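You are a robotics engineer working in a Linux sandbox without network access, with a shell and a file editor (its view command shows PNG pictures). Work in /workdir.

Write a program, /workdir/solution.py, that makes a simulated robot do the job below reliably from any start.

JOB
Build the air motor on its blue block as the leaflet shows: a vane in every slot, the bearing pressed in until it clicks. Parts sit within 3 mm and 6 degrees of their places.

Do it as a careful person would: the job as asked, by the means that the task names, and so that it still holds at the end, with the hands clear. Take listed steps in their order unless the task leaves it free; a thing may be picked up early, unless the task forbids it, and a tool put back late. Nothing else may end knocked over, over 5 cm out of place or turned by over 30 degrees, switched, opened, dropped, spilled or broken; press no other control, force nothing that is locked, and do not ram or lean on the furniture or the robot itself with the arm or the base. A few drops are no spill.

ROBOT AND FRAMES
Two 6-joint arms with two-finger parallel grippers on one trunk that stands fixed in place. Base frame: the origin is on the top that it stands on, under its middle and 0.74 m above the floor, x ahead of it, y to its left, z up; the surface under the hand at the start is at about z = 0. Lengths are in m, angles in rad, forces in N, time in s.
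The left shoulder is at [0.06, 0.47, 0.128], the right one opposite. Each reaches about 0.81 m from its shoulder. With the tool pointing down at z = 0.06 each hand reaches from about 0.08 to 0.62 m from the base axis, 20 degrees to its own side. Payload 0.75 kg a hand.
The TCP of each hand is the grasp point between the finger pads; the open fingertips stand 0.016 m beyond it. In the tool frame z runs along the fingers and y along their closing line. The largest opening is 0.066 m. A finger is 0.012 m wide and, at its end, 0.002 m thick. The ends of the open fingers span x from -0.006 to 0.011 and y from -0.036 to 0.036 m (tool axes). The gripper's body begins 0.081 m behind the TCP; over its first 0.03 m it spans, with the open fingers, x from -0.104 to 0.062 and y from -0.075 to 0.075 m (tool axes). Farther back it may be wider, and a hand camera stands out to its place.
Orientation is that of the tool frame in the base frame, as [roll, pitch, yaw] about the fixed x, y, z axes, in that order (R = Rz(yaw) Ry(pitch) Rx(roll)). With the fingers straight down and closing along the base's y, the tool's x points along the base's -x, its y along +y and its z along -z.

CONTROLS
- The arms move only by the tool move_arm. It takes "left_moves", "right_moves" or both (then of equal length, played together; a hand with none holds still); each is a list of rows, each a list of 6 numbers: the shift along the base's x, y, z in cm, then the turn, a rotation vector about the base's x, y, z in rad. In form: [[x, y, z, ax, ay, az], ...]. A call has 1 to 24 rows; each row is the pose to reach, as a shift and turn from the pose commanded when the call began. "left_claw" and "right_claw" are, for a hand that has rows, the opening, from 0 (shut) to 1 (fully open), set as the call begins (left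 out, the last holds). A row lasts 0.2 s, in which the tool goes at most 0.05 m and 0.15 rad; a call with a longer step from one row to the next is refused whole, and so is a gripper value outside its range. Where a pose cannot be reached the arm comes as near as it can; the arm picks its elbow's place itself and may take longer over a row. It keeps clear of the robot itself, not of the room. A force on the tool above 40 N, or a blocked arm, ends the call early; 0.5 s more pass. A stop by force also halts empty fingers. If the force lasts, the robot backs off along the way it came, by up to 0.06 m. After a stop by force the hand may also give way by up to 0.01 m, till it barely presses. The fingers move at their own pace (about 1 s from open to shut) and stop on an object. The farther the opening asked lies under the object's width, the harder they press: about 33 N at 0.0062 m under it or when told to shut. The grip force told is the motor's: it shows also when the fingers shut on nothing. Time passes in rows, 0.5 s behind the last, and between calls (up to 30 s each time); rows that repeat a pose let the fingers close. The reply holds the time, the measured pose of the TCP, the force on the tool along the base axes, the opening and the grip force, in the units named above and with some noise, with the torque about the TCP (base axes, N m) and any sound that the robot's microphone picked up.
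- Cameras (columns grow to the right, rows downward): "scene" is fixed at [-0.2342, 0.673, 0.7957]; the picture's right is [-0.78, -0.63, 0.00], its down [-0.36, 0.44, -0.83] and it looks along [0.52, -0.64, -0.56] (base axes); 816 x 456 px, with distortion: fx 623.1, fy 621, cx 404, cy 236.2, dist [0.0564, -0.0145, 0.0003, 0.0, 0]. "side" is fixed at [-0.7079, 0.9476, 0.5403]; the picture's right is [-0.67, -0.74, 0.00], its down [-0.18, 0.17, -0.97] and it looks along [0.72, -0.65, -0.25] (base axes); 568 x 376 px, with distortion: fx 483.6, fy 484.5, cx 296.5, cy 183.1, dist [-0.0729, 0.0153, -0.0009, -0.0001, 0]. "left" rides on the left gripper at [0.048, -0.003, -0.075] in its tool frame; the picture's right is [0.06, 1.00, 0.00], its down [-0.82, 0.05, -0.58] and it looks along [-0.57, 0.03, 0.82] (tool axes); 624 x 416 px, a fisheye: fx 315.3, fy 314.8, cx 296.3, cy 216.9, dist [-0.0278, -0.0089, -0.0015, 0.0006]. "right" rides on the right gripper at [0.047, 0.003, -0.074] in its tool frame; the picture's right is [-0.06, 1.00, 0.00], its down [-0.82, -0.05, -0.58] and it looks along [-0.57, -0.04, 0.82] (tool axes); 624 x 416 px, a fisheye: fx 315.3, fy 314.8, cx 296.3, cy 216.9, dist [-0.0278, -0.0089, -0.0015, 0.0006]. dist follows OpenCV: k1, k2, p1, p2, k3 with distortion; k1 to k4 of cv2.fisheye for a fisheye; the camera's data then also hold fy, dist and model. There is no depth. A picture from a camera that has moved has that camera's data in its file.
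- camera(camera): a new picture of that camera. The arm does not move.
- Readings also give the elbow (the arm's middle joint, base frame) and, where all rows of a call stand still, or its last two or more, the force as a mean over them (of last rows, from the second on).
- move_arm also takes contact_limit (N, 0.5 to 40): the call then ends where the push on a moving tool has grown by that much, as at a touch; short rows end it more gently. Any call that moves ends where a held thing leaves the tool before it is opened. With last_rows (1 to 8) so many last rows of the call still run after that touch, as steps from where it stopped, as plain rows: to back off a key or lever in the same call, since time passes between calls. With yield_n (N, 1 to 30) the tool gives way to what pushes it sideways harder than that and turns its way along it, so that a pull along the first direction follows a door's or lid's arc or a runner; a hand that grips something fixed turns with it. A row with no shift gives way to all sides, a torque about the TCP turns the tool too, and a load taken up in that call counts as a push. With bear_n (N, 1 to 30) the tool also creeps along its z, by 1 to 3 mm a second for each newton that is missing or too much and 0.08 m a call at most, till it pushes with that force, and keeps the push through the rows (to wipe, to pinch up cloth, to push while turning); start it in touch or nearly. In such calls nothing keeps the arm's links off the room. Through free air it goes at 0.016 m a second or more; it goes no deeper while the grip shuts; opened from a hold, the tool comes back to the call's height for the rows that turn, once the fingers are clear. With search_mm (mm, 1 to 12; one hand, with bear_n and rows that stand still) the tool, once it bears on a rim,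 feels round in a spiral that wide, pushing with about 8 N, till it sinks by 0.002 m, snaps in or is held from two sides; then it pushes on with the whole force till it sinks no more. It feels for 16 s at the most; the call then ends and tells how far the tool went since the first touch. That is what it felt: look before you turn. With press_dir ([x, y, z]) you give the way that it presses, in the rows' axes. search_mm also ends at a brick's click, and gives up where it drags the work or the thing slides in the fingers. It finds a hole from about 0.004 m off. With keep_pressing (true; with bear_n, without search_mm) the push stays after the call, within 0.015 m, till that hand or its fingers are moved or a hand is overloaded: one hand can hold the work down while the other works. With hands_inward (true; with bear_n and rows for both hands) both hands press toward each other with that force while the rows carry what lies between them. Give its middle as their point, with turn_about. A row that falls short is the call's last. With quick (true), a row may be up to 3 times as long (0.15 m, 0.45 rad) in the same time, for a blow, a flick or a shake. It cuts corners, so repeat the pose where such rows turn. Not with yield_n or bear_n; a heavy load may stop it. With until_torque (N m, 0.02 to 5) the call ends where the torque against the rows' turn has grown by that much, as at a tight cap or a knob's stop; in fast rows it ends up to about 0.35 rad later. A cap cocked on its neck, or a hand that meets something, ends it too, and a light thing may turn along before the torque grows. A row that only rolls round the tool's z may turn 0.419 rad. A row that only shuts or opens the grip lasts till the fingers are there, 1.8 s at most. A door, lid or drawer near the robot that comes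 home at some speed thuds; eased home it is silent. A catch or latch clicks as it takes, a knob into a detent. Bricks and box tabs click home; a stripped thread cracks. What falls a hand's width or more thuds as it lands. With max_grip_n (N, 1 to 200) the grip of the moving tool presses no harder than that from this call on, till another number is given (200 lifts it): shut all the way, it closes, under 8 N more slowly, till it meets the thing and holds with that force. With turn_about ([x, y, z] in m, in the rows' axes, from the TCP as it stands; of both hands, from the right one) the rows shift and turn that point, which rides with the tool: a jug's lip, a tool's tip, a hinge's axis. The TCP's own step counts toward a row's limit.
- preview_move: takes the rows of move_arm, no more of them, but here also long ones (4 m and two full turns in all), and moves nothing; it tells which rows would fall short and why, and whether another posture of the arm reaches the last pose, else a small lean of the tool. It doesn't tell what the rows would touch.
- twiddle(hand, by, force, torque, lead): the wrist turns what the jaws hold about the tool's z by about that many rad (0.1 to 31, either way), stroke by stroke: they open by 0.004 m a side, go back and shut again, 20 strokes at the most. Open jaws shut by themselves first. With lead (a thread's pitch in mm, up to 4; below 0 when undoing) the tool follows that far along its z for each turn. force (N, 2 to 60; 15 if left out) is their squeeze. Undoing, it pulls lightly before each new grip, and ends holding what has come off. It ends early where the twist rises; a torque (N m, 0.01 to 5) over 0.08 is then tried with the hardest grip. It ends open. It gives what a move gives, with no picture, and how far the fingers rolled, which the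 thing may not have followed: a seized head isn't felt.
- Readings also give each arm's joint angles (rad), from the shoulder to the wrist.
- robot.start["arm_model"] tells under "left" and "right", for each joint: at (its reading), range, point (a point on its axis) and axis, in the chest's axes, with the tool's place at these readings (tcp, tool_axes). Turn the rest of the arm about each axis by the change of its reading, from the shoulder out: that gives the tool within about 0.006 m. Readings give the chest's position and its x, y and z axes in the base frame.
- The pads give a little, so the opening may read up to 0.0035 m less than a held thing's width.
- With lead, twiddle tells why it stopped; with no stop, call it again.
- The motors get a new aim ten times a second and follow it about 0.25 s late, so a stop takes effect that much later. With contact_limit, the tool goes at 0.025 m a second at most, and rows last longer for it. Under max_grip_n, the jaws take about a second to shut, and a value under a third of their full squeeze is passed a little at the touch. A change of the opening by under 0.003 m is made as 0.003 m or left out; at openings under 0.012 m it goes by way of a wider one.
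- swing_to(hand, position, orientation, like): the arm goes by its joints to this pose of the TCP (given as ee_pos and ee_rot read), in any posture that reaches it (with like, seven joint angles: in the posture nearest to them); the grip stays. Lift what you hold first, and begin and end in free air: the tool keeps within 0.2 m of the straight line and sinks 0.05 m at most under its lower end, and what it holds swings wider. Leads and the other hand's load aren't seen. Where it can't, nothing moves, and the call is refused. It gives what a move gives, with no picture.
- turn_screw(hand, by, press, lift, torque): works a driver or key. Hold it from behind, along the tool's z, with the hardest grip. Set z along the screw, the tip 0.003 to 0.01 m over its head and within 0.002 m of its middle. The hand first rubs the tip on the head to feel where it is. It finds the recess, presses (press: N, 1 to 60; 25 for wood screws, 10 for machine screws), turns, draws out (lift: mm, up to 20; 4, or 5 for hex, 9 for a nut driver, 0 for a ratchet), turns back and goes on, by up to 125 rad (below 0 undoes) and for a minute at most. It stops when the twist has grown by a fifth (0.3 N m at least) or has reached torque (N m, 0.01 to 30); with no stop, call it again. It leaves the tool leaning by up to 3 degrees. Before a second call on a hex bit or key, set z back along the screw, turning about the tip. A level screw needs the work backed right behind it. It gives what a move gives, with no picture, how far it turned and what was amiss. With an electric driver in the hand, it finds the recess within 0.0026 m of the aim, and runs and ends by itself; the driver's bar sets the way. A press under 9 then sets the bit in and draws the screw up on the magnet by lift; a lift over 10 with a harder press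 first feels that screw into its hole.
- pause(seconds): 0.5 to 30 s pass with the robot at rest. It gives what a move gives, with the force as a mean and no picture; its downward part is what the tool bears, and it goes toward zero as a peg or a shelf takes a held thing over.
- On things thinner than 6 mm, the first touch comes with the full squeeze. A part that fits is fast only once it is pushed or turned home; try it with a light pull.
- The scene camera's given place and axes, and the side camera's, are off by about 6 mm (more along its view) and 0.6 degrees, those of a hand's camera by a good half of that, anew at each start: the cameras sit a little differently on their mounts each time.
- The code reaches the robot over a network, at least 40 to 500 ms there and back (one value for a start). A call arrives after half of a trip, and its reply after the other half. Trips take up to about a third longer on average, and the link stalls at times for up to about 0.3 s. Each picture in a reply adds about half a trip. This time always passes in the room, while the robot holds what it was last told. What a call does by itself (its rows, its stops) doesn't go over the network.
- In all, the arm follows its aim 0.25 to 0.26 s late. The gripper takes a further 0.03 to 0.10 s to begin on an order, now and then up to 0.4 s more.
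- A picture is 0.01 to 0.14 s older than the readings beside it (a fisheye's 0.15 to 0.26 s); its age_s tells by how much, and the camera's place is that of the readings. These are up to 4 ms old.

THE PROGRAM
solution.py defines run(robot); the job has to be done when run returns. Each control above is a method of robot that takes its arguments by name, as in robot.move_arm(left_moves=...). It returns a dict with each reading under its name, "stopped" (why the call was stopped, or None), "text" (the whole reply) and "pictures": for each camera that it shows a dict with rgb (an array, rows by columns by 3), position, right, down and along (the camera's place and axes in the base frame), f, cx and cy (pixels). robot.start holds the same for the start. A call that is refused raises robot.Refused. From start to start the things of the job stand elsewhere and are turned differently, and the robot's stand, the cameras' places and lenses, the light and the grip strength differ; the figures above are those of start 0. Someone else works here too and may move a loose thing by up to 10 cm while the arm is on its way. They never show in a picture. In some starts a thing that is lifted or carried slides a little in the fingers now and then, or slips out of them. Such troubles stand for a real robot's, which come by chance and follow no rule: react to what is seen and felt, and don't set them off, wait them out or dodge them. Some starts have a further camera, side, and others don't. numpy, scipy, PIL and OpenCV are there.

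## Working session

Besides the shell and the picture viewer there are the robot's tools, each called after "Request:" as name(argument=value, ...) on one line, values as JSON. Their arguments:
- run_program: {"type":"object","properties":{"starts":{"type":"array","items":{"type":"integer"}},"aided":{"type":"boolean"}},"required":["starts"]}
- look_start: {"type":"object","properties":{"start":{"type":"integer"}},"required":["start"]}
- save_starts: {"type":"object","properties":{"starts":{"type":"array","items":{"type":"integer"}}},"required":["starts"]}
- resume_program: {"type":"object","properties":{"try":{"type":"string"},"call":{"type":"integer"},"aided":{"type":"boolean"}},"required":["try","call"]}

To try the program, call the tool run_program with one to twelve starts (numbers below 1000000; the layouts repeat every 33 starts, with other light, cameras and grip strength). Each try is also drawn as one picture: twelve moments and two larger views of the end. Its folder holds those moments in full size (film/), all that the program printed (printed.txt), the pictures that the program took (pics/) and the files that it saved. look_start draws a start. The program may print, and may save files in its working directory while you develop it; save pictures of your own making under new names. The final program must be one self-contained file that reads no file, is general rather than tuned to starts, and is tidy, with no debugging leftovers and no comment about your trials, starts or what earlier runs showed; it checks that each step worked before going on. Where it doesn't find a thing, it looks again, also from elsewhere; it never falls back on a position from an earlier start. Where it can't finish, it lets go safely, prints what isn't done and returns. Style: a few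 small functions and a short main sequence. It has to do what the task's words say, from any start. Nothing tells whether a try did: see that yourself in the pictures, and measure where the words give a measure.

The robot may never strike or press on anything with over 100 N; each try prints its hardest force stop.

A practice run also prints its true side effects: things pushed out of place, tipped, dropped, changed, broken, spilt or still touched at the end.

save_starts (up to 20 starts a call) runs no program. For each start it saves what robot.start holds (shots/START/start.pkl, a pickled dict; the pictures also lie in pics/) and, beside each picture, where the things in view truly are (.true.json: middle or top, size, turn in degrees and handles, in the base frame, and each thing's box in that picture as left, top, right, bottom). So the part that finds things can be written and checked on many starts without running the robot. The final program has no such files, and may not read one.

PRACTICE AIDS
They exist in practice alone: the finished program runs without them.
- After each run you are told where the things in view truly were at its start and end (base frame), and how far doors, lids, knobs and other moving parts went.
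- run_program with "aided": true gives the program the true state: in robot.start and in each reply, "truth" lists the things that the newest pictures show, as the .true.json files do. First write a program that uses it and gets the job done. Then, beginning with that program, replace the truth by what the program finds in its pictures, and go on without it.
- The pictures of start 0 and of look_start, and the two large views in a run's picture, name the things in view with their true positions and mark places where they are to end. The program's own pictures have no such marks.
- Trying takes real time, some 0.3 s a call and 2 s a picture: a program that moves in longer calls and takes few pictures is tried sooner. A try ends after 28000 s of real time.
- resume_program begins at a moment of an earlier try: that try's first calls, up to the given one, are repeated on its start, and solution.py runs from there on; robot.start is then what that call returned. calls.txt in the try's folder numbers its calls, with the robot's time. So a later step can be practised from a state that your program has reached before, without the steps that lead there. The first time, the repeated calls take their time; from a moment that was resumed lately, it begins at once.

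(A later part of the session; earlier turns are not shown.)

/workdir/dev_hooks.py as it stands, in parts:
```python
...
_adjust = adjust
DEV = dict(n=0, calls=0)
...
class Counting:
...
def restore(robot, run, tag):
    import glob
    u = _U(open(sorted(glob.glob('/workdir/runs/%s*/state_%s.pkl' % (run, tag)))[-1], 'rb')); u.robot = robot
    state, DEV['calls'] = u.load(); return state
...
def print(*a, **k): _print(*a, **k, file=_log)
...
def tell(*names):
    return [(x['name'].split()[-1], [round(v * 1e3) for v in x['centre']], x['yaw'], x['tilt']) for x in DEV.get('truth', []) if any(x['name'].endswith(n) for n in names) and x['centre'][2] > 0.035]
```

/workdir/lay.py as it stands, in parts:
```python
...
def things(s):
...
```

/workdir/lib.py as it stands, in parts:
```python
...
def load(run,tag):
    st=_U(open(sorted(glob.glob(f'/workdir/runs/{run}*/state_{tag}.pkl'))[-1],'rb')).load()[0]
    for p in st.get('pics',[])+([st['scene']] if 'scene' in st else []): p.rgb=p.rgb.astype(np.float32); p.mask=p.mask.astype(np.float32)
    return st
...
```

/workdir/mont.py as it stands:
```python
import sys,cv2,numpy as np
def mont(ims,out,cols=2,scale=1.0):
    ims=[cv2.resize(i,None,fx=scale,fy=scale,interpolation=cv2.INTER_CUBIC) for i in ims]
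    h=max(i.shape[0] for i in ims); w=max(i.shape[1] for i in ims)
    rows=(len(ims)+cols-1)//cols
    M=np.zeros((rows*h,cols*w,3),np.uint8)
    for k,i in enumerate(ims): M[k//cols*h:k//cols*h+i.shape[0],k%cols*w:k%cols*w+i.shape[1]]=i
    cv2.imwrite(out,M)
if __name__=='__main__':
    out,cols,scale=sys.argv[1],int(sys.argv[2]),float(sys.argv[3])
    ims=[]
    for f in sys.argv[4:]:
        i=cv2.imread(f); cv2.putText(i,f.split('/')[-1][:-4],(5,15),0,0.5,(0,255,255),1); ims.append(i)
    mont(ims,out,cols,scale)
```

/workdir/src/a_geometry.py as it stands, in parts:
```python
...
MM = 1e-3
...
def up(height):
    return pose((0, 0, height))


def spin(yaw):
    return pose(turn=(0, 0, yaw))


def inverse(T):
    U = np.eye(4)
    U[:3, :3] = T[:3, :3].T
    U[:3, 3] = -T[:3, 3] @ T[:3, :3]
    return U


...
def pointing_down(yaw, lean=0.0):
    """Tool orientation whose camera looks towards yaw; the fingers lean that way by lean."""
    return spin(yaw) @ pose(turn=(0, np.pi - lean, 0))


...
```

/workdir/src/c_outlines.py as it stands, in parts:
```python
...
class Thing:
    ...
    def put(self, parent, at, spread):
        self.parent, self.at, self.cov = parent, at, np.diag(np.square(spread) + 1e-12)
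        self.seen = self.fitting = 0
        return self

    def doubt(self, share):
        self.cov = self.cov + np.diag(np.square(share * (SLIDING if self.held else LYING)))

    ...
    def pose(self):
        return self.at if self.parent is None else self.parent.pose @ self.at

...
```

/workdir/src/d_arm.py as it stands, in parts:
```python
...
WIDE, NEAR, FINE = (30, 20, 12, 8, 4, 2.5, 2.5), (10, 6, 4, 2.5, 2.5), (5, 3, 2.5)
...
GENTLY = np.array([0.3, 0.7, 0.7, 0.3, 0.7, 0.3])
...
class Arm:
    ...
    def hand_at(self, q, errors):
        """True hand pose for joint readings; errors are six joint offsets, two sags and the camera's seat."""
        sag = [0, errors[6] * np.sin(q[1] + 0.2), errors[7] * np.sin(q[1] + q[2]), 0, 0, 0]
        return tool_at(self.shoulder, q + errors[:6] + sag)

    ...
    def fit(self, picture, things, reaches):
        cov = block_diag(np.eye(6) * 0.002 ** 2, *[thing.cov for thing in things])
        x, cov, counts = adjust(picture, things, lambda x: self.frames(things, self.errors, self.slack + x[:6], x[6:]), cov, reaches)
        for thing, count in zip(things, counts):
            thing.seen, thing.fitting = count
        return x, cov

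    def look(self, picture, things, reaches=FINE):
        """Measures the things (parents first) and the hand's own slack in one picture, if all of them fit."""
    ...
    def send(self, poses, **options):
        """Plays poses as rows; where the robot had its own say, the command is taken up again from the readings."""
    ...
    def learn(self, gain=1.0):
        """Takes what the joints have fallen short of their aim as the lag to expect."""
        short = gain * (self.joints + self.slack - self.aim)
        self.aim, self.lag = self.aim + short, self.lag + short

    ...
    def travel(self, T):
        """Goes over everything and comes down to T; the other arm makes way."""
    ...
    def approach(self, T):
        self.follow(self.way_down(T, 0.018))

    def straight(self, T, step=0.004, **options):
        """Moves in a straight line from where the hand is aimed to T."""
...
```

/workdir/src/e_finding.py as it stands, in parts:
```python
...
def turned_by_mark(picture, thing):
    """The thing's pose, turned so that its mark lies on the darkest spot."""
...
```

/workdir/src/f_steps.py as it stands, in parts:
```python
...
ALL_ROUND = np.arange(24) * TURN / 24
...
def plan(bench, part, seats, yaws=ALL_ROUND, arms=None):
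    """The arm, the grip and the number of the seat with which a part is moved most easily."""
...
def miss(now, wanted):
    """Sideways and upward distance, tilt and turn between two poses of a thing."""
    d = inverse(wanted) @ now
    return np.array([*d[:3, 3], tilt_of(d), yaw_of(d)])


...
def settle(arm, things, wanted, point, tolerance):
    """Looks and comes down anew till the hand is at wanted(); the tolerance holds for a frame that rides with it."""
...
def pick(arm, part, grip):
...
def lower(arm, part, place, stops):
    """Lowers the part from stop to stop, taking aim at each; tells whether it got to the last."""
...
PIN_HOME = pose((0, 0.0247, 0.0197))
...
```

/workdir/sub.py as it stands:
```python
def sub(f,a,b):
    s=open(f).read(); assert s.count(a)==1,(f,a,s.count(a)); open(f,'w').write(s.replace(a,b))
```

```bash
cd /workdir; cat src/f_steps.py dev_hooks.py dev_run1.py dev_run2.py lib.py lg.sh ov.py sub.py build.sh
```

```text
# ---------------------------------------------------------------- handling

ALL_ROUND = np.arange(24) * TURN / 24


def strain(arm, T, obstacles, opening):
    """How awkward it is to work at a hand pose and above it; infinite without reach or room."""
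    postures = np.array([arm.readings_for(up(height) @ T) for height in (0, 0.03, 0.06)])
    play = np.minimum(postures - LOWEST, HIGHEST - postures)
    if not np.all(play > 0.04):
        return np.inf
    room = arm.clearance(postures[0], obstacles, opening)
    return np.inf if room < 0.001 else np.mean(0.6 / play) + 0.002 / room + 0.05 * np.sum(postures[0, [3, 5]] ** 2)


def plan(bench, part, seats, yaws=ALL_ROUND, arms=None):
    """The arm, the grip and the number of the seat with which a part is moved most easily."""
    obstacles, ways = bench.obstacles(part), []
    for lean in np.arange(-0.3, 0.91, 0.15):
        for arm in arms or bench.arms:
            for yaw in yaws:
                grip = up(part.hold + 0.003 * abs(lean)) @ pointing_down(yaw, lean) @ inverse(TIPS)
                cost = strain(arm, part.pose @ grip, obstacles, part.opening) + 3 * lean ** 2
                if cost < np.inf:
                    ways += [(cost + strain(arm, seat @ grip, obstacles, part.width + 0.006)
                              + 50 * (seat - bench.block.pose)[:2, 3] @ (seat @ spin(yaw))[:2, 0], arm, grip, k)
                             for k, seat in enumerate(seats)]
    cost, *way = min(ways, key=lambda way: way[0], default=[np.inf])
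    if cost == np.inf:
        raise Trouble(f'the {part.name} is out of reach')
    print('plan', part.name, way[0].side, round(cost, 2), 'lean', round(np.pi - tilt_of(way[1]), 2), way[0].readings_for(part.pose @ way[1]), way[0].readings_for(seats[way[2]] @ way[1]))
    return way


def miss(now, wanted):
    """Sideways and upward distance, tilt and turn between two poses of a thing."""
    d = inverse(wanted) @ now
    return np.array([*d[:3, 3], tilt_of(d), yaw_of(d)])


def track(arm, things):
    """Measures things that are about where they were; allows for more if they do not fit."""
    picture = arm.picture()
    for thing in things:
        thing.doubt(0.2)
    if arm.look(picture, things, NEAR):
        return picture
    for thing in [thing for thing in things if not thing.found]:
        if thing.parent is None:
            spot(arm, picture, thing, 0.03)
        else:
            thing.doubt(1.5)
    if not arm.look(picture, things, WIDE[2:]):
        print('lost sight', [(t.name, t.seen, t.fitting) for t in things])
        raise Trouble('the ' + ' and the '.join(thing.name for thing in things if not thing.found) + ' cannot be seen')
    return picture


def settle(arm, things, wanted, point, tolerance):
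    """Looks and comes down anew till the hand is at wanted(); the tolerance holds for a frame that rides with it."""
    for k in range(9):
        track(arm, things)
        off = miss(arm.pose @ point(), wanted() @ point())
        print(' settle', things[-1].name, np.round(off * 1e3, 2), [(t.seen, t.fitting) for t in things], np.round(np.sqrt(np.diag(things[-1].cov)) * 1e3, 2))
        if np.all(np.abs(off) < np.array(tolerance) * MM * (1 + 0.1 * k)):
            return
        arm.learn(1 if k < 2 else 0.6)
        arm.approach(wanted())
    raise Trouble('the hand does not settle')


def reach_for(arm, part, grip, opening, things):
    """Brings the open fingers down round a part."""
    clear = part.height - apply(grip, TIPS[:3, 3])[2] + 0.01
    arm.grip(opening)
    arm.travel(up(clear + 0.012) @ part.pose @ grip)
    settle(arm, things, lambda: up(clear) @ part.pose @ grip, lambda: inverse(grip) @ up(part.hold), (1, 1, 3, 20, 20))
    for height in (0.006, 0):
        arm.learn(GENTLY)
        arm.straight(up(height) @ part.pose @ grip)
        print(' down', miss(arm.pose @ inverse(grip) @ up(part.hold), up(height) @ part.pose @ up(part.hold)) * 1e3, (arm.joints + arm.slack - arm.aim) * 1e3)


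def grasp(arm, part, grip):
    reach_for(arm, part, grip, part.opening, arm.bench.stack if part in arm.bench.stack else
              [thing for thing in (part.parent, part) if thing])
    arm.grip(0)
    print(' width', arm.opening, arm.reply[arm.side + '_grip_force'])
    if not arm.holds(part):
        raise Trouble(f'the fingers missed the {part.name}')


def pick(arm, part, grip):
    grasp(arm, part, grip)
    off = inverse(TIPS) @ inverse(arm.pose) @ part.pose @ grip @ TIPS
    before = TIPS @ pose(off[:3, 3] * [1, 0, 1], turn_of(off) * [0, 1, part.name != 'vane']) @ inverse(grip @ TIPS)
    part.put(arm, before, SLIDING)
    arm.rise(0.04)
    track(arm, [part])
    print(' held', part.seen, part.fitting, np.round((part.at[:3, 3] - before[:3, 3]) * 1e3, 1), np.round(turn_of(part.at @ inverse(before)) * 1e3), np.round(np.sqrt(np.diag(part.cov)) * 1e3, 2), tell(part.name))


def peek(arm, part, height):
    """Measures how the pin leans, from beside the held part."""
    bench = arm.bench
    over = bench.block.pose @ up(height) @ inverse(part.at)
    back, side = -np.cross([0, 0, 1], over[:3, 1]), over[:3, 1]
    aside = bench.pin.pose[:3, 3] * [1, 1, 0] - bench.block.pose[:3, 3] * [1, 1, 0] - 0.012 * back
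    views = [pose(aside + sign * 0.042 * side) @ over for sign in (1, -1)]
    arm.travel(min(views, key=lambda T: strain(arm, T, bench.obstacles(), part.width)))
    bench.pin.cov = np.diag(STANDING ** 2 + 1e-12)
    track(arm, bench.stack + [part])
    print(' peek', bench.pin.seen, bench.pin.fitting, apply(bench.pin.at, [0, 0, .068]) * 1e3, np.sqrt(np.diag(bench.pin.cov)) * 1e3, tell('pin'))


def lower(arm, part, place, stops):
    """Lowers the part from stop to stop, taking aim at each; tells whether it got to the last."""
    free = arm.push
    for height in stops:
        arm.learn(GENTLY)
        arm.straight(place(height) @ inverse(part.at), 0.002)
        track(arm, arm.bench.stack + [part])
        short = miss(part.pose, place(height))[2]
        print(' lower', part.name, round(height * 1e3, 1), np.round(miss(part.pose, place(height)) * 1e3, 2), np.round(arm.push - free, 1), [(t.seen, t.fitting) for t in arm.bench.stack + [part]], tell(part.name)[-1:])
        if arm.push - free > 6 and short > 0.001:
            break
    return height + short < max(stops[-1], -0.001) + 0.003


def insert(arm, part, parent, home, stops, tolerance):
    """Takes aim at the first stop and lowers the part through the others; draws back and aims anew where it sticks."""
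    bench, stops = arm.bench, np.array(stops) * MM

    def place(height):
        shift = np.append(nudge @ arm.pose[:2, :2].T * MM, height)
        if part.mark:
            top = apply(bench.pin.at, [0, 0, bench.pin.height])
            share = np.clip((home[2, 3] + height - top[2] + 0.027) / 0.02, 0, 1)
            shift += share * bench.block.pose[:3, :3] @ ((top - PIN_HOME[:3, 3]) * [1, 1, 0])
        return pose(shift) @ parent.pose @ home

    for nudge in NUDGES:
        if part.mark:
            peek(arm, part, home[2, 3] + stops[0] + 0.01)
        arm.travel(place(stops[0] + 0.01) @ inverse(part.at))
        settle(arm, bench.stack + [part], lambda: place(stops[0]) @ inverse(part.at), lambda: part.at, tolerance)
        if lower(arm, part, place, stops[1:]):
            return
        arm.straight(place(stops[0] + 0.005) @ inverse(part.at), 0.002)
    raise Trouble(f'the {part.name} does not go in')


def height_of(arm, part, heights):
    """At which of these heights over its place a part shows best."""
    picture, home, scores = track(arm, arm.bench.stack), part.at, []
    for height in heights:
        part.at = up(height) @ home
        arm.fit(picture, arm.bench.stack + [part], FINE)
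        scores.append(2 * part.fitting - part.seen)
    print(' heights', scores)
    part.at = up(heights[np.argmax(scores)]) @ home
    return heights[np.argmax(scores)] if max(scores) > 0 else np.inf


def let_go(arm, part):
    arm.grip(part.width + 0.012)
    arm.rise(0.045)
    arm.grip(OPEN)


def install(bench, part, parent, homes, stops, tolerance, yaws=ALL_ROUND):
    """Moves a part to the handiest of its homes on the parent."""
    arm, grip, k = plan(bench, part, [up(max(stops[-1], 0) * MM) @ parent.pose @ home for home in homes], yaws)
    pick(arm, part, grip)
    insert(arm, part, parent, homes[k], stops, tolerance)
    part.put(parent, homes[k], STANDING if part is bench.pin else LYING * [0.6, 0.6, 5, 1, 1, 1])
    let_go(arm, part)
    return arm


def confirm(arm, part):
    home = part.at
    arm.bench.stack.append(part)
    track(arm, arm.bench.stack)
    print(' placed', part.name, miss(part.at, home) * 1e3, [(t.seen, t.fitting) for t in arm.bench.stack], tell(part.name))


# ---------------------------------------------------------------- the steps of the leaflet

PIN_HOME = pose((0, 0.0247, 0.0197))
NUDGES = np.array([(0, 0), (0, 0), (0.7, 0), (-0.7, 0), (0, 0.6), (0, -0.6), (1.4, 0), (-1.4, 0)])


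def set_pin(bench):
    homes = [PIN_HOME @ spin(yaw) for yaw in ALL_ROUND[::2]]
    confirm(install(bench, bench.pin, bench.block, homes, (15, 7, 2, -2), (0.4, 0.4, 2, 20, 100)), bench.pin)


def set_cylinder(bench):
    stops = (61, 53, 46, 37, 27, 17, 8, 2, -3)
    confirm(install(bench, bench.cylinder, bench.block, [up(0.031)], stops, (0.35, 0.35, 2, 15, 10)), bench.cylinder)


def set_rotor(bench):
    homes = [flat(0, 0, yaw, 0.0203) for yaw in ALL_ROUND[::4]]
    stops = (60, 49, 41, 31, 21, 14, 8, 2, -3)
    confirm(install(bench, bench.rotor, bench.block, homes, stops, (1, 1, 3, 20, 20)), bench.rotor)


def set_vane(bench):
    vane = next(vane for vane in bench.vanes if vane.parent is not bench.rotor)
    homes = [spin(yaw) @ flat(0.0143, 0, half, 0.011) for yaw in ALL_ROUND[::4] for half in (0, np.pi)]
    homes = [home for home in homes if all(np.linalg.norm((other.at - home)[:2, 3]) > 0.008
                                           for other in bench.vanes if other.parent is bench.rotor)]
    arm = install(bench, vane, bench.rotor, homes, (49, 41, 32), (0.7, 0.45, 2, 20, 20), (0, np.pi))
    print(' placed vane', height_of(arm, vane, np.arange(0, 33, 4) * MM), tell('vane'))


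def set_plate(bench):
    stops = (31, 22, 14, 8, 2, -3)
    confirm(install(bench, bench.plate, bench.block, [up(0.076)], stops, (0.7, 0.7, 2, 15, 10)), bench.plate)


def set_bearing(bench):
    homes = [flat(0, 0, yaw, 0.082) for yaw in ALL_ROUND[::2]]
    arm = install(bench, bench.bearing, bench.block, homes, (25, 16, 10, 6), (0.6, 0.6, 2, 20, 100))
    print(' placed bearing', height_of(arm, bench.bearing, np.arange(0, 21, 2) * MM), tell('bearing'))


def press_bearing(bench):
    bearing = bench.bearing
    bearing.hold, bearing.opening, bearing.width = 0.016, 0.019, 0.013
    arm, grip, _ = plan(bench, bearing, [bearing.pose])
    bearing.height = 0.02
    reach_for(arm, bearing, grip, 0.019, bench.stack + [bearing])
    for force in (8, 16, 24, 30):
        arm.send([arm.command] * 10, bear_n=force, press_dir=[0, 0, -1])
        print(' press', force, miss(arm.pose @ inverse(grip), bearing.pose) * 1e3, arm.reply[arm.side + '_ft_force'], tell('bearing'), said(arm), list(arm.reply))
    arm.rise(0.05)
    arm.grip(OPEN)
    bearing.at = up(0.082 - bearing.at[2, 3]) @ bearing.at
    print(' pressed bearing', height_of(arm, bench.bearing, np.arange(-2, 9, 1) * MM), tell('bearing'))
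# ---- dev hooks
import pickle, os, base64, zlib
np.set_printoptions(precision=2, suppress=True, linewidth=200)
_adjust = adjust
DEV = dict(n=0, calls=0)
def adjust(picture, things, frames, cov, reaches):
    x, P, counts = _adjust(picture, things, frames, cov, reaches)
    im = cv2.resize(picture.rgb[..., ::-1].astype(np.uint8), None, fx=2, fy=2, interpolation=cv2.INTER_CUBIC)
    o = np.vstack(list(map(placed, frames(x), visible_outlines(things, frames(x)))))
    found, normal, seen, ok = picture.edges(o, 2.5)
    uv = picture.pixels(o[:, :3]); good = ok & (np.abs(np.sum((uv - found) * normal, 1)) < .9)
    for u, s, g in zip(uv, seen, good):
        if s: cv2.circle(im, tuple(int(v) for v in np.round((u + .5) * 2 - .5)), 1, (0, 255, 0) if g else (0, 0, 255), -1)
    DEV['n'] += 1
    cv2.putText(im, '%d c%d' % (DEV['n'], DEV['calls']), (330, 20), 0, .6, (0, 255, 255), 1)
    cv2.imwrite('ov%03d.jpg' % DEV['n'], im, [cv2.IMWRITE_JPEG_QUALITY, 92])
    print('[%d c%d]' % (DEV['n'], DEV['calls']), end='')
    return x, P, counts
class Counting:
    def __init__(s, robot): s.r = robot; s.start = robot.start; s.Refused = robot.Refused
    def __getattr__(s, name):
        f = getattr(s.r, name)
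        def call(*a, **k):
            DEV['calls'] += 1
            out = f(*a, **k)
            if out.get('stopped'): print('STOPPED', out['stopped'])
            if 'truth' in out: DEV['truth'] = out['truth']
            for l in out.get('text', '').split('\n'):
                if any(w in l.lower() for w in ('click', 'thud', 'sound', 'crack', 'heard')): print('SOUND', l[:200])
            return out
        return call
    def __reduce__(s): return (int, ())
def truth(robot, name):
    return [t for t in robot.start['truth'] if t['name'] == name]
def true_flat(t, z=0): return flat(t['centre'][0], t['centre'][1], np.radians(t['yaw']), z)
class _P(pickle.Pickler):
    def persistent_id(s, o):
        if isinstance(o, Counting): return 'robot'
        if callable(o) and globals().get(getattr(o, '__name__', '')) is o: return 'g:' + o.__name__
class _U(pickle.Unpickler):
    def persistent_load(s, k): return s.robot if k == 'robot' else globals()[k[2:]]
def checkpoint(tag, state):
    _P(open('state_%s.pkl' % tag, 'wb')).dump((state, DEV['calls'])); print('CHECKPOINT', tag, 'call', DEV['calls'])
def restore(robot, run, tag):
    import glob
    u = _U(open(sorted(glob.glob('/workdir/runs/%s*/state_%s.pkl' % (run, tag)))[-1], 'rb')); u.robot = robot
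    state, DEV['calls'] = u.load(); return state
_log = open('log.txt', 'w', buffering=1)
_print = print
def print(*a, **k): _print(*a, **k, file=_log)
def aided_bench(robot):
    b = Bench(robot)
    for t, name in ((b.block, 'motor bench block'), (b.cylinder, 'motor cylinder'), (b.rotor, 'motor rotor'), (b.plate, 'front end plate'), (b.bearing, 'ball bearing'), (b.holder, 'vane holder'), (b.leaflet, 'air motor leaflet'), (b.stand, 'dowel pin')):
        t.put(None, true_flat(truth(robot, name)[0]), LYING * [5, 5, 1, 1, 1, 2])
    b.stand.at = b.stand.at @ pose((-.038, 0, 0))
    return b
def said(arm): return [l for l in arm.reply['text'].split('\n') if not l.startswith(('left', 'chest', 'right', 'time'))]
def tell(*names):
    return [(x['name'].split()[-1], [round(v * 1e3) for v in x['centre']], x['yaw'], x['tilt']) for x in DEV.get('truth', []) if any(x['name'].endswith(n) for n in names) and x['centre'][2] > 0.035]
def run(robot):
    robot = Counting(robot)
    b = aided_bench(robot)
    places = [calibrate(arm, b.block) for arm in b.arms]
    agree(b.arms, places); print([a.errors[0] for a in b.arms], [p[:2, 3] * 1e3 for p in places])
    for t in b.loose:
        locate(min(b.arms, key=lambda a: np.linalg.norm(a.shoulder - t.pose[:3, 3])), t)
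    for k, step in enumerate([set_pin, set_cylinder, set_rotor] + [set_vane] * 6 + [set_plate, set_bearing, press_bearing]):
        checkpoint('s%d' % k, dict(bench=b))
        step(b)
    for arm in b.arms: arm.park()
def run(robot):
    robot = Counting(robot)
    b = Bench(robot)
    for arm in b.arms: arm.park()
    scene = Picture(robot.camera(camera='scene')['pictures']['scene'])
    for t in (b.leaflet, b.block):
        score, at = search(scene, t, TABLE)[0]; t.put(None, at, LYING * [15, 15, 1, 1, 1, 3]); print(t.name, score, at[:2, 3], yaw_of(at))
    pics = []
    for arm in sorted(b.arms, key=lambda a: np.linalg.norm(a.shoulder - b.block.pose[:3, 3])):
        calibrate(arm, b.block); print(b.block.pose[:2, 3] * 1e3, np.degrees(yaw_of(b.block.pose)))
        pics += survey(arm)
    for p in pics + [scene]: p.rgb = p.rgb.astype(np.uint8); p.mask = p.mask.astype(np.uint8)
    checkpoint('survey', dict(bench=b, pics=pics, scene=scene))
import glob,pickle,json
exec(''.join(open(f).read() for f in sorted(glob.glob('/workdir/src/*.py'))))
from mont import mont
from lay import things as true_things
np.set_printoptions(precision=2,suppress=True,linewidth=180)
def start(s): return pickle.load(open(f'/workdir/shots/{s}/start.pkl','rb'))
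def draw(pic,uvs,scale=2,crop=None):
    im=cv2.resize(pic.rgb[...,::-1].astype(np.uint8),None,fx=scale,fy=scale,interpolation=cv2.INTER_CUBIC)
    for k,uv in enumerate(uvs):
        for u in uv:
            if np.all(np.abs(u)<5000): cv2.circle(im,tuple(int(x) for x in np.round((u+.5)*scale-.5)),1,[(0,255,0),(0,0,255),(0,255,255),(255,0,255)][k%4],-1)
    if crop is not None: im=im[int(crop[1]*scale):int(crop[3]*scale),int(crop[0]*scale):int(crop[2]*scale)]
    return im
def tflat(t,z=0): return flat(t['centre'][0],t['centre'][1],np.radians(t['yaw']),z)
class _U(pickle.Unpickler):
    def persistent_load(s,k): return None if k=='robot' else globals()[k[2:]]
def load(run,tag):
    st=_U(open(sorted(glob.glob(f'/workdir/runs/{run}*/state_{tag}.pkl'))[-1],'rb')).load()[0]
    for p in st.get('pics',[])+([st['scene']] if 'scene' in st else []): p.rgb=p.rgb.astype(np.float32); p.mask=p.mask.astype(np.float32)
    return st
class Fake:
    def __init__(s,n): s.start=start(n)
def layout(n):
    """Bench with true places (things hidden in start pictures are taken from the same layout's other shots)."""
    b=Bench(Fake(n)); th=true_things(n)
    extra=json.load(open('/workdir/extra.json')) if glob.glob('/workdir/extra.json') else {}
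    for t,name in ((b.block,'motor bench block'),(b.cylinder,'motor cylinder'),(b.rotor,'motor rotor'),(b.plate,'front end plate'),(b.bearing,'ball bearing'),(b.holder,'vane holder'),(b.leaflet,'air motor leaflet'),(b.stand,'dowel pin')):
        if name in th: t.put(None,tflat(th[name][0]),LYING); t.truth=th[name][0]
    if b.stand.at is not None:
        b.stand.at=b.stand.at@pose((-.038,0,0)); b.pin.put(b.stand,pose((.038,0,.005)),LYING)
    if b.holder.at is not None:
        for k,v in enumerate(b.vanes): v.put(b.holder,flat(0.036*(k-2.5),0,np.pi/2,0.006),LYING)
    for t, v in ((b.pin, (4, 68, 30, 24)), (b.cylinder, (58, 45, 30, 66)), (b.rotor, (12, 83, 70, 34)), (b.plate, (57.5, 12, 6.5, 66)), (b.bearing, (28, 8, 6, 46)), *[(v, (3, 44, 36, 20)) for v in b.vanes]):
        t.width, t.height, t.hold, t.opening = np.array(v) * MM
    return b
#!/bin/bash
# lg.sh RUN [grep -v pattern]: short log
f=$(ls -d /workdir/runs/$1* | tail -1)/log.txt
sed -E 's/(\[[0-9]+ c[0-9]+\])+(\[[0-9]+ c[0-9]+\])/\2/; s/ +/ /g; s/\[ /[/g; s/, /,/g' $f | grep -Ev "${2:-^ down|^ width}" | cut -c1-${3:-190}
import sys,cv2,glob
from mont import mont
import os
if os.path.exists('v/a.png'): os.remove('v/a.png')
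run=sorted(glob.glob('runs/'+sys.argv[1]+'*'))[-1]; cols=int(sys.argv[2]); sc=float(sys.argv[3])
x0,y0,x1,y1=(300,0,900,620) if not sys.argv[4].startswith('c') else map(int,sys.argv.pop(4)[1:].split(','))
ims=[]
for n in sys.argv[4:]:
    im=cv2.imread(f'{run}/ov{int(n):03d}.jpg')[y0:y1,x0:x1].copy(); cv2.putText(im,n,(5,im.shape[0]-8),0,.8,(0,255,255),2); ims.append(im)
mont(ims,'v/a.png',cols,sc)
def sub(f,a,b):
    s=open(f).read(); assert s.count(a)==1,(f,a,s.count(a)); open(f,'w').write(s.replace(a,b))
#!/bin/bash
# build.sh [dev files...]: concatenates src/ (+ dev files) into solution.py
cd /workdir; cat src/*.py "$@" > solution.py; python -c "import ast;ast.parse(open('solution.py').read())"
```

```bash
cd /workdir; ./lg.sh 027 '^ down|^ width|^calib' 230 | cut -c1-230 | tail -60; ls runs/027*/ | head -100 | tr '\n' ' '
```

```text
[4 c11]calibrate [(168,168),(76,70)] [-7.6 -0.3 -3.7 -31.3 1. -50.1 0. -1.3 2.6 -1.3 -8.9 2.6 0.2 -1.4]
[5 c14]calibrate [(168,165),(76,76)] [-9.3 -0.5 -3.6 -31.4 1.1 -49.5 -0.2 -1.2 2.6 -1.3 -8.9 2.6 0. -1.4]
[6 c17]calibrate [(161,159),(76,68)] [-10.1 -0.7 -3. -30.9 0.8 -49.3 -0.2 -1.4 2.6 -1.3 -8.9 2.7 -0. -1.4]
[7 c25]calibrate [(158,155),(76,71)] [-0.1 -0.5 -4.6 -1.8 -9.3 -4.9 -0.1 -1.3 -1.2 -0.9 1.3 -1.5 4. 2.8]
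[8 c27]calibrate [(161,154),(76,73)] [0.7 -0.7 -3.6 3.3 -9. -20. -0.1 -0.9 -1.4 -1. 1.3 -2.3 5.8 2.7]
[9 c29]calibrate [(159,157),(76,75)] [-2.4 -0.8 -3.6 2.3 -8. -20.1 -0.1 -0.8 -1.5 -1. 1.3 -2.7 7.1 2.7]
[10 c31]calibrate [(162,159),(76,73)] [-3.1 -0.7 -3.6 2.8 -7.6 -23.8 -0.1 -0.8 -1.5 -1.1 1.3 -3.3 7.6 2.6]
[11 c33]calibrate [(156,144),(76,68)] [-2.6 -0.8 -3.8 2.4 -7.1 -22.5 -0.2 -0.9 -1.6 -1.1 1.3 -3.4 7.7 2.5]
[12 c35]calibrate [(168,146),(76,74)] [-5. -1. -3.6 7.1 -7. -34.4 -0.2 -0.8 -1.6 -1.1 1.3 -3.3 7.9 2.5]
[np.float64(0.01258026145357494),np.float64(-0.0030221783883622485)] [array([311.4 ,-155.01]),array([302.77,-149.86])]
[14 c42] spot block 0.8 160 160 [1.61 0.74] 176.4
[15 c45] spot vane holder 0.78 106 76 [2.31 -1.52] 112.6
[17 c51] spot pin stand 0.72 90 89 [0.25 -2.11] -120.0
[19 c58] spot cylinder 0.74 134 119 [-0.55 -0.79] 36.8
[21 c62] spot front plate 0.79 92 92 [0.88 -0.19] 47.0
[22 c65] spot rotor 0.51 126 114 [-0.04 -1.32] 31.1
[23 c69] spot bearing 0.93 78 76 [-0.32 -0.26] -0.0
CHECKPOINT s0 call 69
plan pin right 0.12 lean 0.15 [1.36 0.71 1.11 0.06 1.18 -0.16] [0.83 0.15 1.97 0.15 0.91 -0.69]
[24 c73] settle pin [1.71 1.08 8.73 40. 2.94] [(63,59),(42,40)] [0.57 0.31 0.45 6.16 10.35 4. ]
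[25 c75] settle pin [-0.15 0.51 -1.5 6.8 -5.19] [(60,55),(42,39)] [0.59 0.31 0.45 5.42 9.9 5.66]
[26 c80] held 33 25 [-1.7 0.2 -1.6] [-6. 7. 1.] [0.97 0.1 0.9 3.87 25.88 10.04] [('pin',[164,83,77],-119.0,0)]
[27 c84] settle pin [-2.44 -1.35 14.25 46.33 2.87] [(101,95),(33,30)] [0.64 0.08 0.85 2.86 10.63 10.08]
[28 c86] settle pin [-0.61 -0.26 -0.55 2.14 -2.9 ] [(86,80),(32,31)] [0.62 0.08 0.8 2.55 10.07 10.08]
[29 c88] settle pin [0.67 1.48 -0.24 2.61 -0.36] [(83,75),(32,28)] [0.62 0.07 0.77 2.43 10.82 10.16]
[30 c90] settle pin [1.28 0.62 -0.27 4.08 1.75] [(84,74),(32,28)] [0.62 0.07 0.74 2.39 11.62 10.3 ]
[31 c92] settle pin [-0.57 -0.9 0.64 1.59 -0.06] [(89,80),(32,32)] [0.56 0.07 0.72 2.31 9.39 10.44]
[32 c94] settle pin [-0.6 0.34 0.4 4.1 -1.18] [(87,80),(32,30)] [0.57 0.07 0.7 2.32 9.84 10.58]
[33 c96] settle pin [0.6 -0.4 0.19 6.82 1.65] [(87,78),(32,27)] [0.58 0.07 0.69 2.31 10.86 10.73]
[34 c98] lower pin 7.0 [-1.39 -0.68 0.01 2.48 4.1 ] 5.4 [(83,69),(23,23)] [('pin',[302,-174,61],-123.0,1)]
[35 c100] lower pin 2.0 [-2.04 -0.68 2.67 14.42 2.94] 7.7 [(83,68),(23,23)] [('pin',[302,-174,58],-123.0,1)]
[36 c103] settle pin [1.19 1.95 9.96 14.8 5.02] [(92,88),(33,32)] [0.52 0.07 0.66 2.36 8.89 11.19]
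[37 c105] settle pin [0.17 -0.64 0.55 6.62 -1.59] [(88,79),(33,30)] [0.52 0.07 0.66 2.31 8.79 11.36]
[38 c107] settle pin [0.07 -1.36 -1.2 7.92 4.64] [(83,76),(33,30)] [0.52 0.07 0.65 2.33 8.9 11.52]
[39 c109] settle pin [0.06 1.34 -0.49 6.28 -2.2 ] [(85,77),(33,29)] [0.54 0.07 0.65 2.28 9.99 11.67]
[40 c111] settle pin [-0.86 0.09 -0.84 1.21 -5.21] [(87,78),(32,31)] [0.51 0.07 0.65 2.37 8.82 11.82]
[41 c113] settle pin [0.19 0.05 0.71 1.65 -2.98] [(86,79),(32,28)] [0.54 0.07 0.64 2.39 10.03 11.97]
[42 c115] lower pin 7.0 [-1.16 -0.48 -0.11 4.89 0.06] 1.7 [(83,70),(24,24)] [('pin',[302,-175,61],-123.0,1)]
[43 c117] lower pin 2.0 [-1.43 -0.51 2.7 13.61 1.81] 5.3 [(81,66),(24,24)] [('pin',[302,-175,59],-123.0,2)]
[44 c119] lower pin -2.0 [-1.49 -0.8 3.55 8.3 3.41] 7.6 [(78,62),(24,24)] [('pin',[302,-174,56],-123.0,2)]
[45 c123] placed pin [-0.06 -0.02 -0. 10.2 -0. ] [(147,144),(44,43)] [('pin',[302,-174,56],-123.0,2)]
CHECKPOINT s1 call 123
plan cylinder right 1.45 lean 0.0 [0.98 0.79 0.97 0.03 1.39 1.71] [0.91 0.26 1.76 0.03 1.12 -0.8 ]
[46 c128] settle cylinder [-1.23 0.67 6.41 26.02 -10.2 ] [(134,109)] [0.44 0.63 0.1 0.95 0.96 4.26]
[47 c130] settle cylinder [-0.26 0.42 -0.68 3.99 1.73] [(134,107)] [0.39 0.57 0.1 0.93 0.95 3.94]
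[48 c135] held 118 84 [-0.6 -0.1 -0.1] [0. -31. 4.] [0.13 0.04 0.23 2.45 1.76 9.53] [('cylinder',[359,-8,52],40.0,2)]
[50 c138] peek 1 0 [0.39 24.16 87.69] [0.45 0.44 0.3 29.85 30. 4. ] [('pin',[302,-174,56],-123.0,2)]
[51 c141] settle cylinder [-2.04 -1.58 7.66 2.83 2.95] [(85,84),(33,27),(121,51)] [0.12 0.05 0.25 3.42 2.66 10.88]
[53 c143] settle cylinder [-0.87 3.38 -1.83 85.07 -4.78] [(69,68),(0,0),(121,65)] [0.16 0.06 0.32 2.98 2.34 14.57]
[55 c145] settle cylinder [0.17 0.42 -3.44 46.74 -7.96] [(85,84),(23,20),(123,84)] [0.14 0.05 0.28 2.91 2.2 15.69]
[56 c147] settle cylinder [0.32 0.73 -1.12 14.04 -5.53] [(85,84),(27,24),(122,82)] [0.12 0.04 0.24 2.33 1.97 13.17]
[57 c149] settle cylinder [-0.94 0.13 -1.29 3.95 -8.25] [(83,80),(30,26),(122,83)] [0.12 0.03 0.23 2.16 2.08 12.16]
[58 c151] settle cylinder [0.07 0.73 0.74 5.59 -2.02] [(81,80),(30,25),(123,86)] [0.12 0.03 0.22 2.07 2.02 11.02]
[59 c153] settle cylinder [0.15 -0.53 0.16 5.73 3.06] [(83,81),(33,27),(123,85)] [0.12 0.03 0.22 2.06 2.01 10.64]
[60 c155] lower cylinder 53.0 [0.22 -1.3 -1.38 0.7 1.46] -1.6 [(81,80),(29,26),(123,83)] [('cylinder',[302,-150,104],-178.0,0)]
[61 c157] lower cylinder 46.0 [0.6 -0.29 -0.58 2.4 -3.85] -1.1 [(79,75),(22,10),(123,88)] [('cylinder',[302,-151,98],-178.0,0)]
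[63 c159] lower cylinder 37.0 [0.32 -0.74 -0.45 2.66 -0.91] -0.6 [(78,75),(29,12),(122,87)] [('cylinder',[303,-150,89],-177.0,0)]
[64 c161] lower cylinder 27.0 [0.11 -0.8 0.71 0.85 -2.8 ] -0.7 [(74,70),(42,15),(121,82)] [('cylinder',[304,-148,81],-177.0,0)]
[66 c163] lower cylinder 17.0 [0.34 -2.02 0.94 7.52 -0.73] -0.5 [(76,69),(43,16),(122,81)] [('cylinder',[303,-147,71],-177.0,0)]
[68 c165]lost sight [('block',77,70),('pin',43,8),('cylinder',121,74)]
calls.txt film film.png log.txt ov001.jpg ov002.jpg ov003.jpg ov004.jpg ov005.jpg ov006.jpg ov007.jpg ov008.jpg ov009.jpg ov010.jpg ov011.jpg ov012.jpg ov013.jpg ov014.jpg ov015.jpg ov016.jpg ov017.jpg ov018.jpg ov019.jpg ov020.jpg ov021.jpg ov022.jpg ov023.jpg ov024.jpg ov025.jpg ov026.jpg ov027.jpg ov028.jpg ov029.jpg ov030.jpg ov031.jpg ov032.jpg ov033.jpg ov034.jpg ov035.jpg ov036.jpg ov037.jpg ov038.jpg ov039.jpg ov040.jpg ov041.jpg ov042.jpg ov043.jpg ov044.jpg ov045.jpg ov046.jpg ov047.jpg ov048.jpg ov049.jpg ov050.jpg ov051.jpg ov052.jpg ov053.jpg ov054.jpg ov055.jpg ov056.jpg ov057.jpg ov058.jpg ov059.jpg ov060.jpg ov061.jpg ov062.jpg ov063.jpg ov064.jpg ov065.jpg ov066.jpg ov067.jpg ov068.jpg pics printed.txt solution.py state_s0.pkl state_s1.pkl 
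```

```bash
cd /workdir; python ov.py 027 3 0.8 c300,0,900,620 47 48 50 51 59 61
```

```text
(no output)
```

View /workdir/v/a.png

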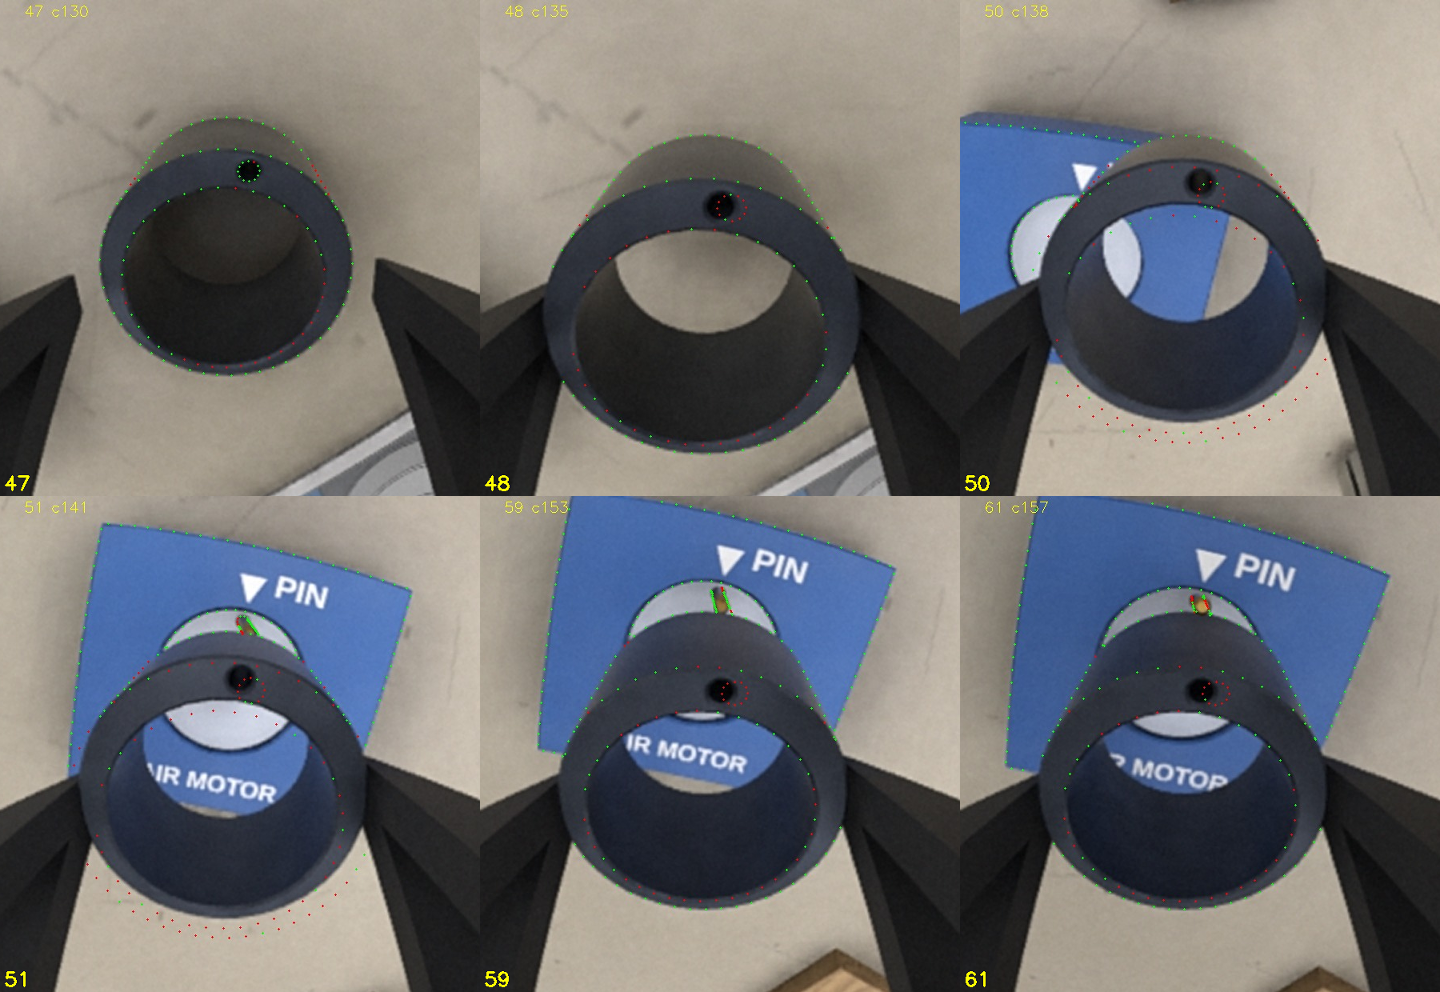

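```bash
cd /workdir; python - <<'E'
import json,glob
f=sorted(glob.glob('shots/0/pics/*scene*.true.json'))[0]
d=json.load(open(f))
for t in (d if isinstance(d,list) else d['things']): print({k:v for k,v in t.items() if k!='box'})
E
for r in 020 021 022; do echo == $r; ./lg.sh $r '^ down|^ width' 200 | grep -i "pin" | head -24; done
```

```text
{'name': 'motor bench block', 'centre': [0.304, -0.149, 0.017], 'size': [0.12, 0.11, 0.034], 'yaw': 176.0, 'tilt': 0, 'foot_top_z': [0.0, 0.034]}
{'name': 'motor cylinder', 'centre': [0.36, -0.007, 0.023], 'size': [0.058, 0.058, 0.045], 'yaw': 37.0, 'tilt': 0, 'foot_top_z': [0.0, 0.045]}
{'name': 'dowel pin', 'centre': [0.164, 0.082, 0.039], 'size': [0.004, 0.004, 0.068], 'yaw': -120.0, 'tilt': 0, 'foot_top_z': [0.005, 0.073]}
{'name': 'motor rotor', 'centre': [0.117, -0.018, 0.042], 'size': [0.04, 0.04, 0.083], 'yaw': -88.0, 'tilt': 0, 'foot_top_z': [0.0, 0.083]}
{'name': 'rotor vane', 'centre': [0.266, -0.291, 0.028], 'size': [0.011, 0.003, 0.044], 'yaw': 23.0, 'tilt': 0, 'foot_top_z': [0.006, 0.05]}
{'name': 'rotor vane', 'centre': [0.279, -0.324, 0.028], 'size': [0.011, 0.003, 0.044], 'yaw': 23.0, 'tilt': 0, 'foot_top_z': [0.006, 0.05]}
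{'name': 'rotor vane', 'centre': [0.293, -0.357, 0.028], 'size': [0.011, 0.003, 0.044], 'yaw': 23.0, 'tilt': 0, 'foot_top_z': [0.006, 0.05]}
{'name': 'rotor vane', 'centre': [0.307, -0.391, 0.028], 'size': [0.011, 0.003, 0.044], 'yaw': 23.0, 'tilt': 0, 'foot_top_z': [0.006, 0.05]}
{'name': 'rotor vane', 'centre': [0.321, -0.424, 0.028], 'size': [0.011, 0.003, 0.044], 'yaw': 23.0, 'tilt': 0, 'foot_top_z': [0.006, 0.05]}
{'name': 'rotor vane', 'centre': [0.335, -0.457, 0.028], 'size': [0.011, 0.003, 0.044], 'yaw': 23.0, 'tilt': 0, 'foot_top_z': [0.006, 0.05]}
{'name': 'front end plate', 'centre': [0.127, -0.32, 0.006], 'size': [0.058, 0.058, 0.012], 'yaw': 47.0, 'tilt': 0, 'foot_top_z': [0.0, 0.012]}
{'name': 'ball bearing', 'centre': [0.512, -0.399, 0.004], 'size': [0.028, 0.028, 0.008], 'yaw': 157.0, 'tilt': 0, 'foot_top_z': [0.0, 0.008]}
{'name': 'vane holder', 'centre': [0.3, -0.374, 0.009], 'size': [0.224, 0.046, 0.018], 'yaw': -67.0, 'tilt': 0, 'foot_top_z': [0.0, 0.018]}
{'name': 'fuse stand', 'centre': [0.275, 0.74, 0.007], 'size': [0.18, 0.05, 0.014], 'yaw': 0.0, 'tilt': 0, 'foot_top_z': [0.0, 0.014]}
{'name': 'air motor leaflet', 'centre': [0.565, -0.068, 0.133], 'size': [0.42, 0.193, 0.265], 'yaw': -88.0, 'tilt': 0, 'foot_top_z': [0.0, 0.265]}
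== 020
== 021
[2 c21] spot pin stand 0.7 92 83 [8.6 -2.4] -120.9
plan pin right 1.18 lean 0.15 [1.38 0.71 1.1 0.02 1.18 0.14] [0.88 0.12 1.98 -0. 0.91 0.24]
[3 c24] pick pin [-0.9 -0.4 -14.1 14.4 -7.6] 56 44
[4 c26] pick pin [-1.7 1. -2.6 8.2 3.1] 56 42
[5 c28] pick pin [0.4 -0.4 1.7 1. -1.8] 56 45
CHECKPOINT pinheld call 33
[7 c37]over [-2.2 -1.58 19.49 7.95 10.99] [1.1,2.7,5.4] [('pin',[303,-172,82],-152.0,0)]
[8 c39]over [0. -0. 2.81 3.41 -2.43] [1.2,2.5,5.4] [('pin',[302,-174,66],-153.0,0)]
[9 c41]over [-0.38 -0.95 4.53 0.66 -4.77] [1.5,0.7,5.3] [('pin',[302,-173,67],-153.0,0)]
[10 c43]over [0.65 0.61 3.69 0.67 0.63] [1.6,1.3,5.8] [('pin',[302,-175,66],-152.0,0)]
[11 c45]in [0.1 -0.08 -12.18 20.12 0.4 ] [-2.3,-8.5,9.3] [('pin',[301,-174,53],-148.0,2)]
[12 c47]open [3.82 -1.84 -19.27 2.36 1.54] [-1.2,-1.4,2.2] [('pin',[301,-174,53],-148.0,2)]
[13 c50]up [7.1 -7.08 24.74 27.43 1.55] [-0.1,-1.4,-7.0] [('pin',[301,-174,53],-148.0,2)]
CHECKPOINT pinin call 50
== 022
[1 c54]pin 56 51 [0.1 24.59 19.65] [-2.85 23.46 87.57] [0.14 0.24 0.61 5.56 3.18 0. ]
[2 c57]pin 56 47 [0.09 24.67 19.73] [-2.87 23.47 87.66] [0.14 0.13 0.29 2.81 2.98 0. ]
[12 c82]down [-0.22 0.17 -0.48 3.18 -4.04] [1.1,0.8,2.2] [('cylinder',[307,-148,109],176.0,0),('pin',[304,-173,53],-147.0,3)]
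[13 c84]down [0.17 0.08 -4.33 3.42 -2.39] [1.9,1.2,2.1] [('cylinder',[307,-148,104],176.0,0),('pin',[304,-173,53],-147.0,3)]
[14 c86]down [0.41 0.34 -8.62 2.61 -2.35] [2.8,2.5,2.3] [('cylinder',[306,-149,101],176.0,0),('pin',[304,-173,53],-147.0,3)]
[15 c88]down [0.49 0.24 -13.02 1.98 -2.25] [-0.9,-1.1,1.4] [('cylinder',[306,-148,96],176.0,0),('pin',[304,-173,53],-147.0,3)]
[16 c90]down [0.97 0.06 -15.92 4.07 -2.48] [0.7,0.9,2.0] [('cylinder',[306,-148,93],176.0,0),('pin',[303,-173,53],-147.0,2)]
```

```bash
cd /workdir; python - <<'E'
from sub import sub
sub('src/f_steps.py', '''def track(arm, things):
    """Measures things that are about where they were; allows for more if they do not fit."""
    picture = arm.picture()
    for thing in things:
        thing.doubt(0.2)
    if arm.look(picture, things, NEAR):
        return picture
    for thing in [thing for thing in things if not thing.found]:
''', '''def follow_slide(arm, picture, part):
    """Seeks a held part further off, and keeps what is found if that fits better."""
    arm.fit(picture, [part], NEAR)
    before = dict(vars(part))
    part.doubt(1.5)
    if arm.look(picture, [part], WIDE[1:]) and part.mark:
        part.at = turned_by_mark(picture, part)
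        part.doubt(0.5)
        arm.look(picture, [part])
    if part.score < before['score'] + 4 + 0.1 * part.seen:
        vars(part).update(before)
    else:
        print(' slid', part.name, before['score'], part.score, miss(part.at, before['at']) * 1e3)


def track(arm, things):
    """Measures things that are about where they were; allows for more if they do not fit."""
    picture = arm.picture()
    for thing in things:
        thing.doubt(0.2)
        if thing.held:
            follow_slide(arm, picture, thing)
    if arm.look(picture, things, NEAR):
        return picture
    for thing in [thing for thing in things if not thing.found]:
''')
sub('src/d_arm.py','''            thing.seen, thing.fitting = count
''','''            thing.seen, thing.fitting = count
            thing.score = 2 * thing.fitting - thing.seen
''')
sub('src/c_outlines.py','self.seen = self.fitting = 0','self.seen = self.fitting = self.score = 0')
sub('src/f_steps.py','scores.append(2 * part.fitting - part.seen)','scores.append(part.score)')
sub('src/f_steps.py','''    back, side = -np.cross([0, 0, 1], over[:3, 1]), over[:3, 1]
    aside = bench.pin.pose[:3, 3] * [1, 1, 0] - bench.block.pose[:3, 3] * [1, 1, 0] - 0.012 * back
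    views = [pose(aside + sign * 0.042 * side) @ over for sign in (1, -1)]
''','''    ahead, side = np.cross([0, 0, 1], over[:3, 1]), over[:3, 1]
    aside = (bench.pin.pose - bench.block.pose)[:3, 3] * [1, 1, 0] - 0.042 * ahead
    views = [pose(aside + sign * 0.035 * side) @ over for sign in (1, -1)]
''')
sub('dev_hooks.py','''    x, P, counts = _adjust(picture, things, frames, cov, reaches)
''','''    x, P, counts = _adjust(picture, things, frames, cov, reaches)
    if len(things) == 1 and things[0].held and not DEV.get('all'): return x, P, counts
''')
E
cat > dev_run3.py <<'E'
def run(robot):
    robot = Counting(robot)
    b = restore(robot, '027', 's0')['bench']
    for t in [*b.loose, b.pin, *b.vanes]: t.score = 0
    part = b.pin
    homes = [PIN_HOME @ spin(yaw) for yaw in ALL_ROUND[::2]]
    arm, grip, k = plan(b, part, [b.block.pose @ home for home in homes])
    pick(arm, part, grip)
    place = lambda h: up(h) @ b.block.pose @ homes[k]
    arm.travel(place(0.025) @ inverse(part.at))
    def show(tag):
        track(arm, b.stack + [part])
        print(' ', tag, np.round(miss(part.pose, place(0)) * 1e3, 2), arm.reply[arm.side + '_ft_force'], tell('pin'), arm.reply['stopped'], arm.reply['time_s'])
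    for variant in 'BCDABCD':
        settle(arm, b.stack + [part], lambda: place(0.015) @ inverse(part.at), lambda: part.at, (0.6, 0.6, 2, 20, 100))
        lower(arm, part, place, [0.007])
        if variant == 'A':
            for h in (4, 4, 3, 3):
                arm.straight(up(-h * MM) @ arm.hand_at(arm.aim, arm.errors), 0.002); show(variant)
        else:
            o = dict(B={}, C=dict(search_mm=2), D=dict(yield_n=1))[variant]
            arm.send([arm.command] * 10, bear_n=8, press_dir=[0, 0, -1], **o); show(variant)
        arm.learn(GENTLY)
        arm.straight(place(0.02) @ inverse(part.at), 0.002)
        arm.lag = arm.usual_lag
        arm.approach(place(0.015) @ inverse(part.at))
E
./build.sh dev_hooks.py dev_run3.py; python - <<'E'
import numpy as np
exec(open('/workdir/lib.py').read())
T=pointing_down(0); print(T[:3,:3].round(2), np.cross([0,0,1],T[:3,1]))
E
```

```text
[[-1.  0.  0.]
 [ 0.  1.  0.]
 [-0.  0. -1.]] [-1.  0.  0.]
```

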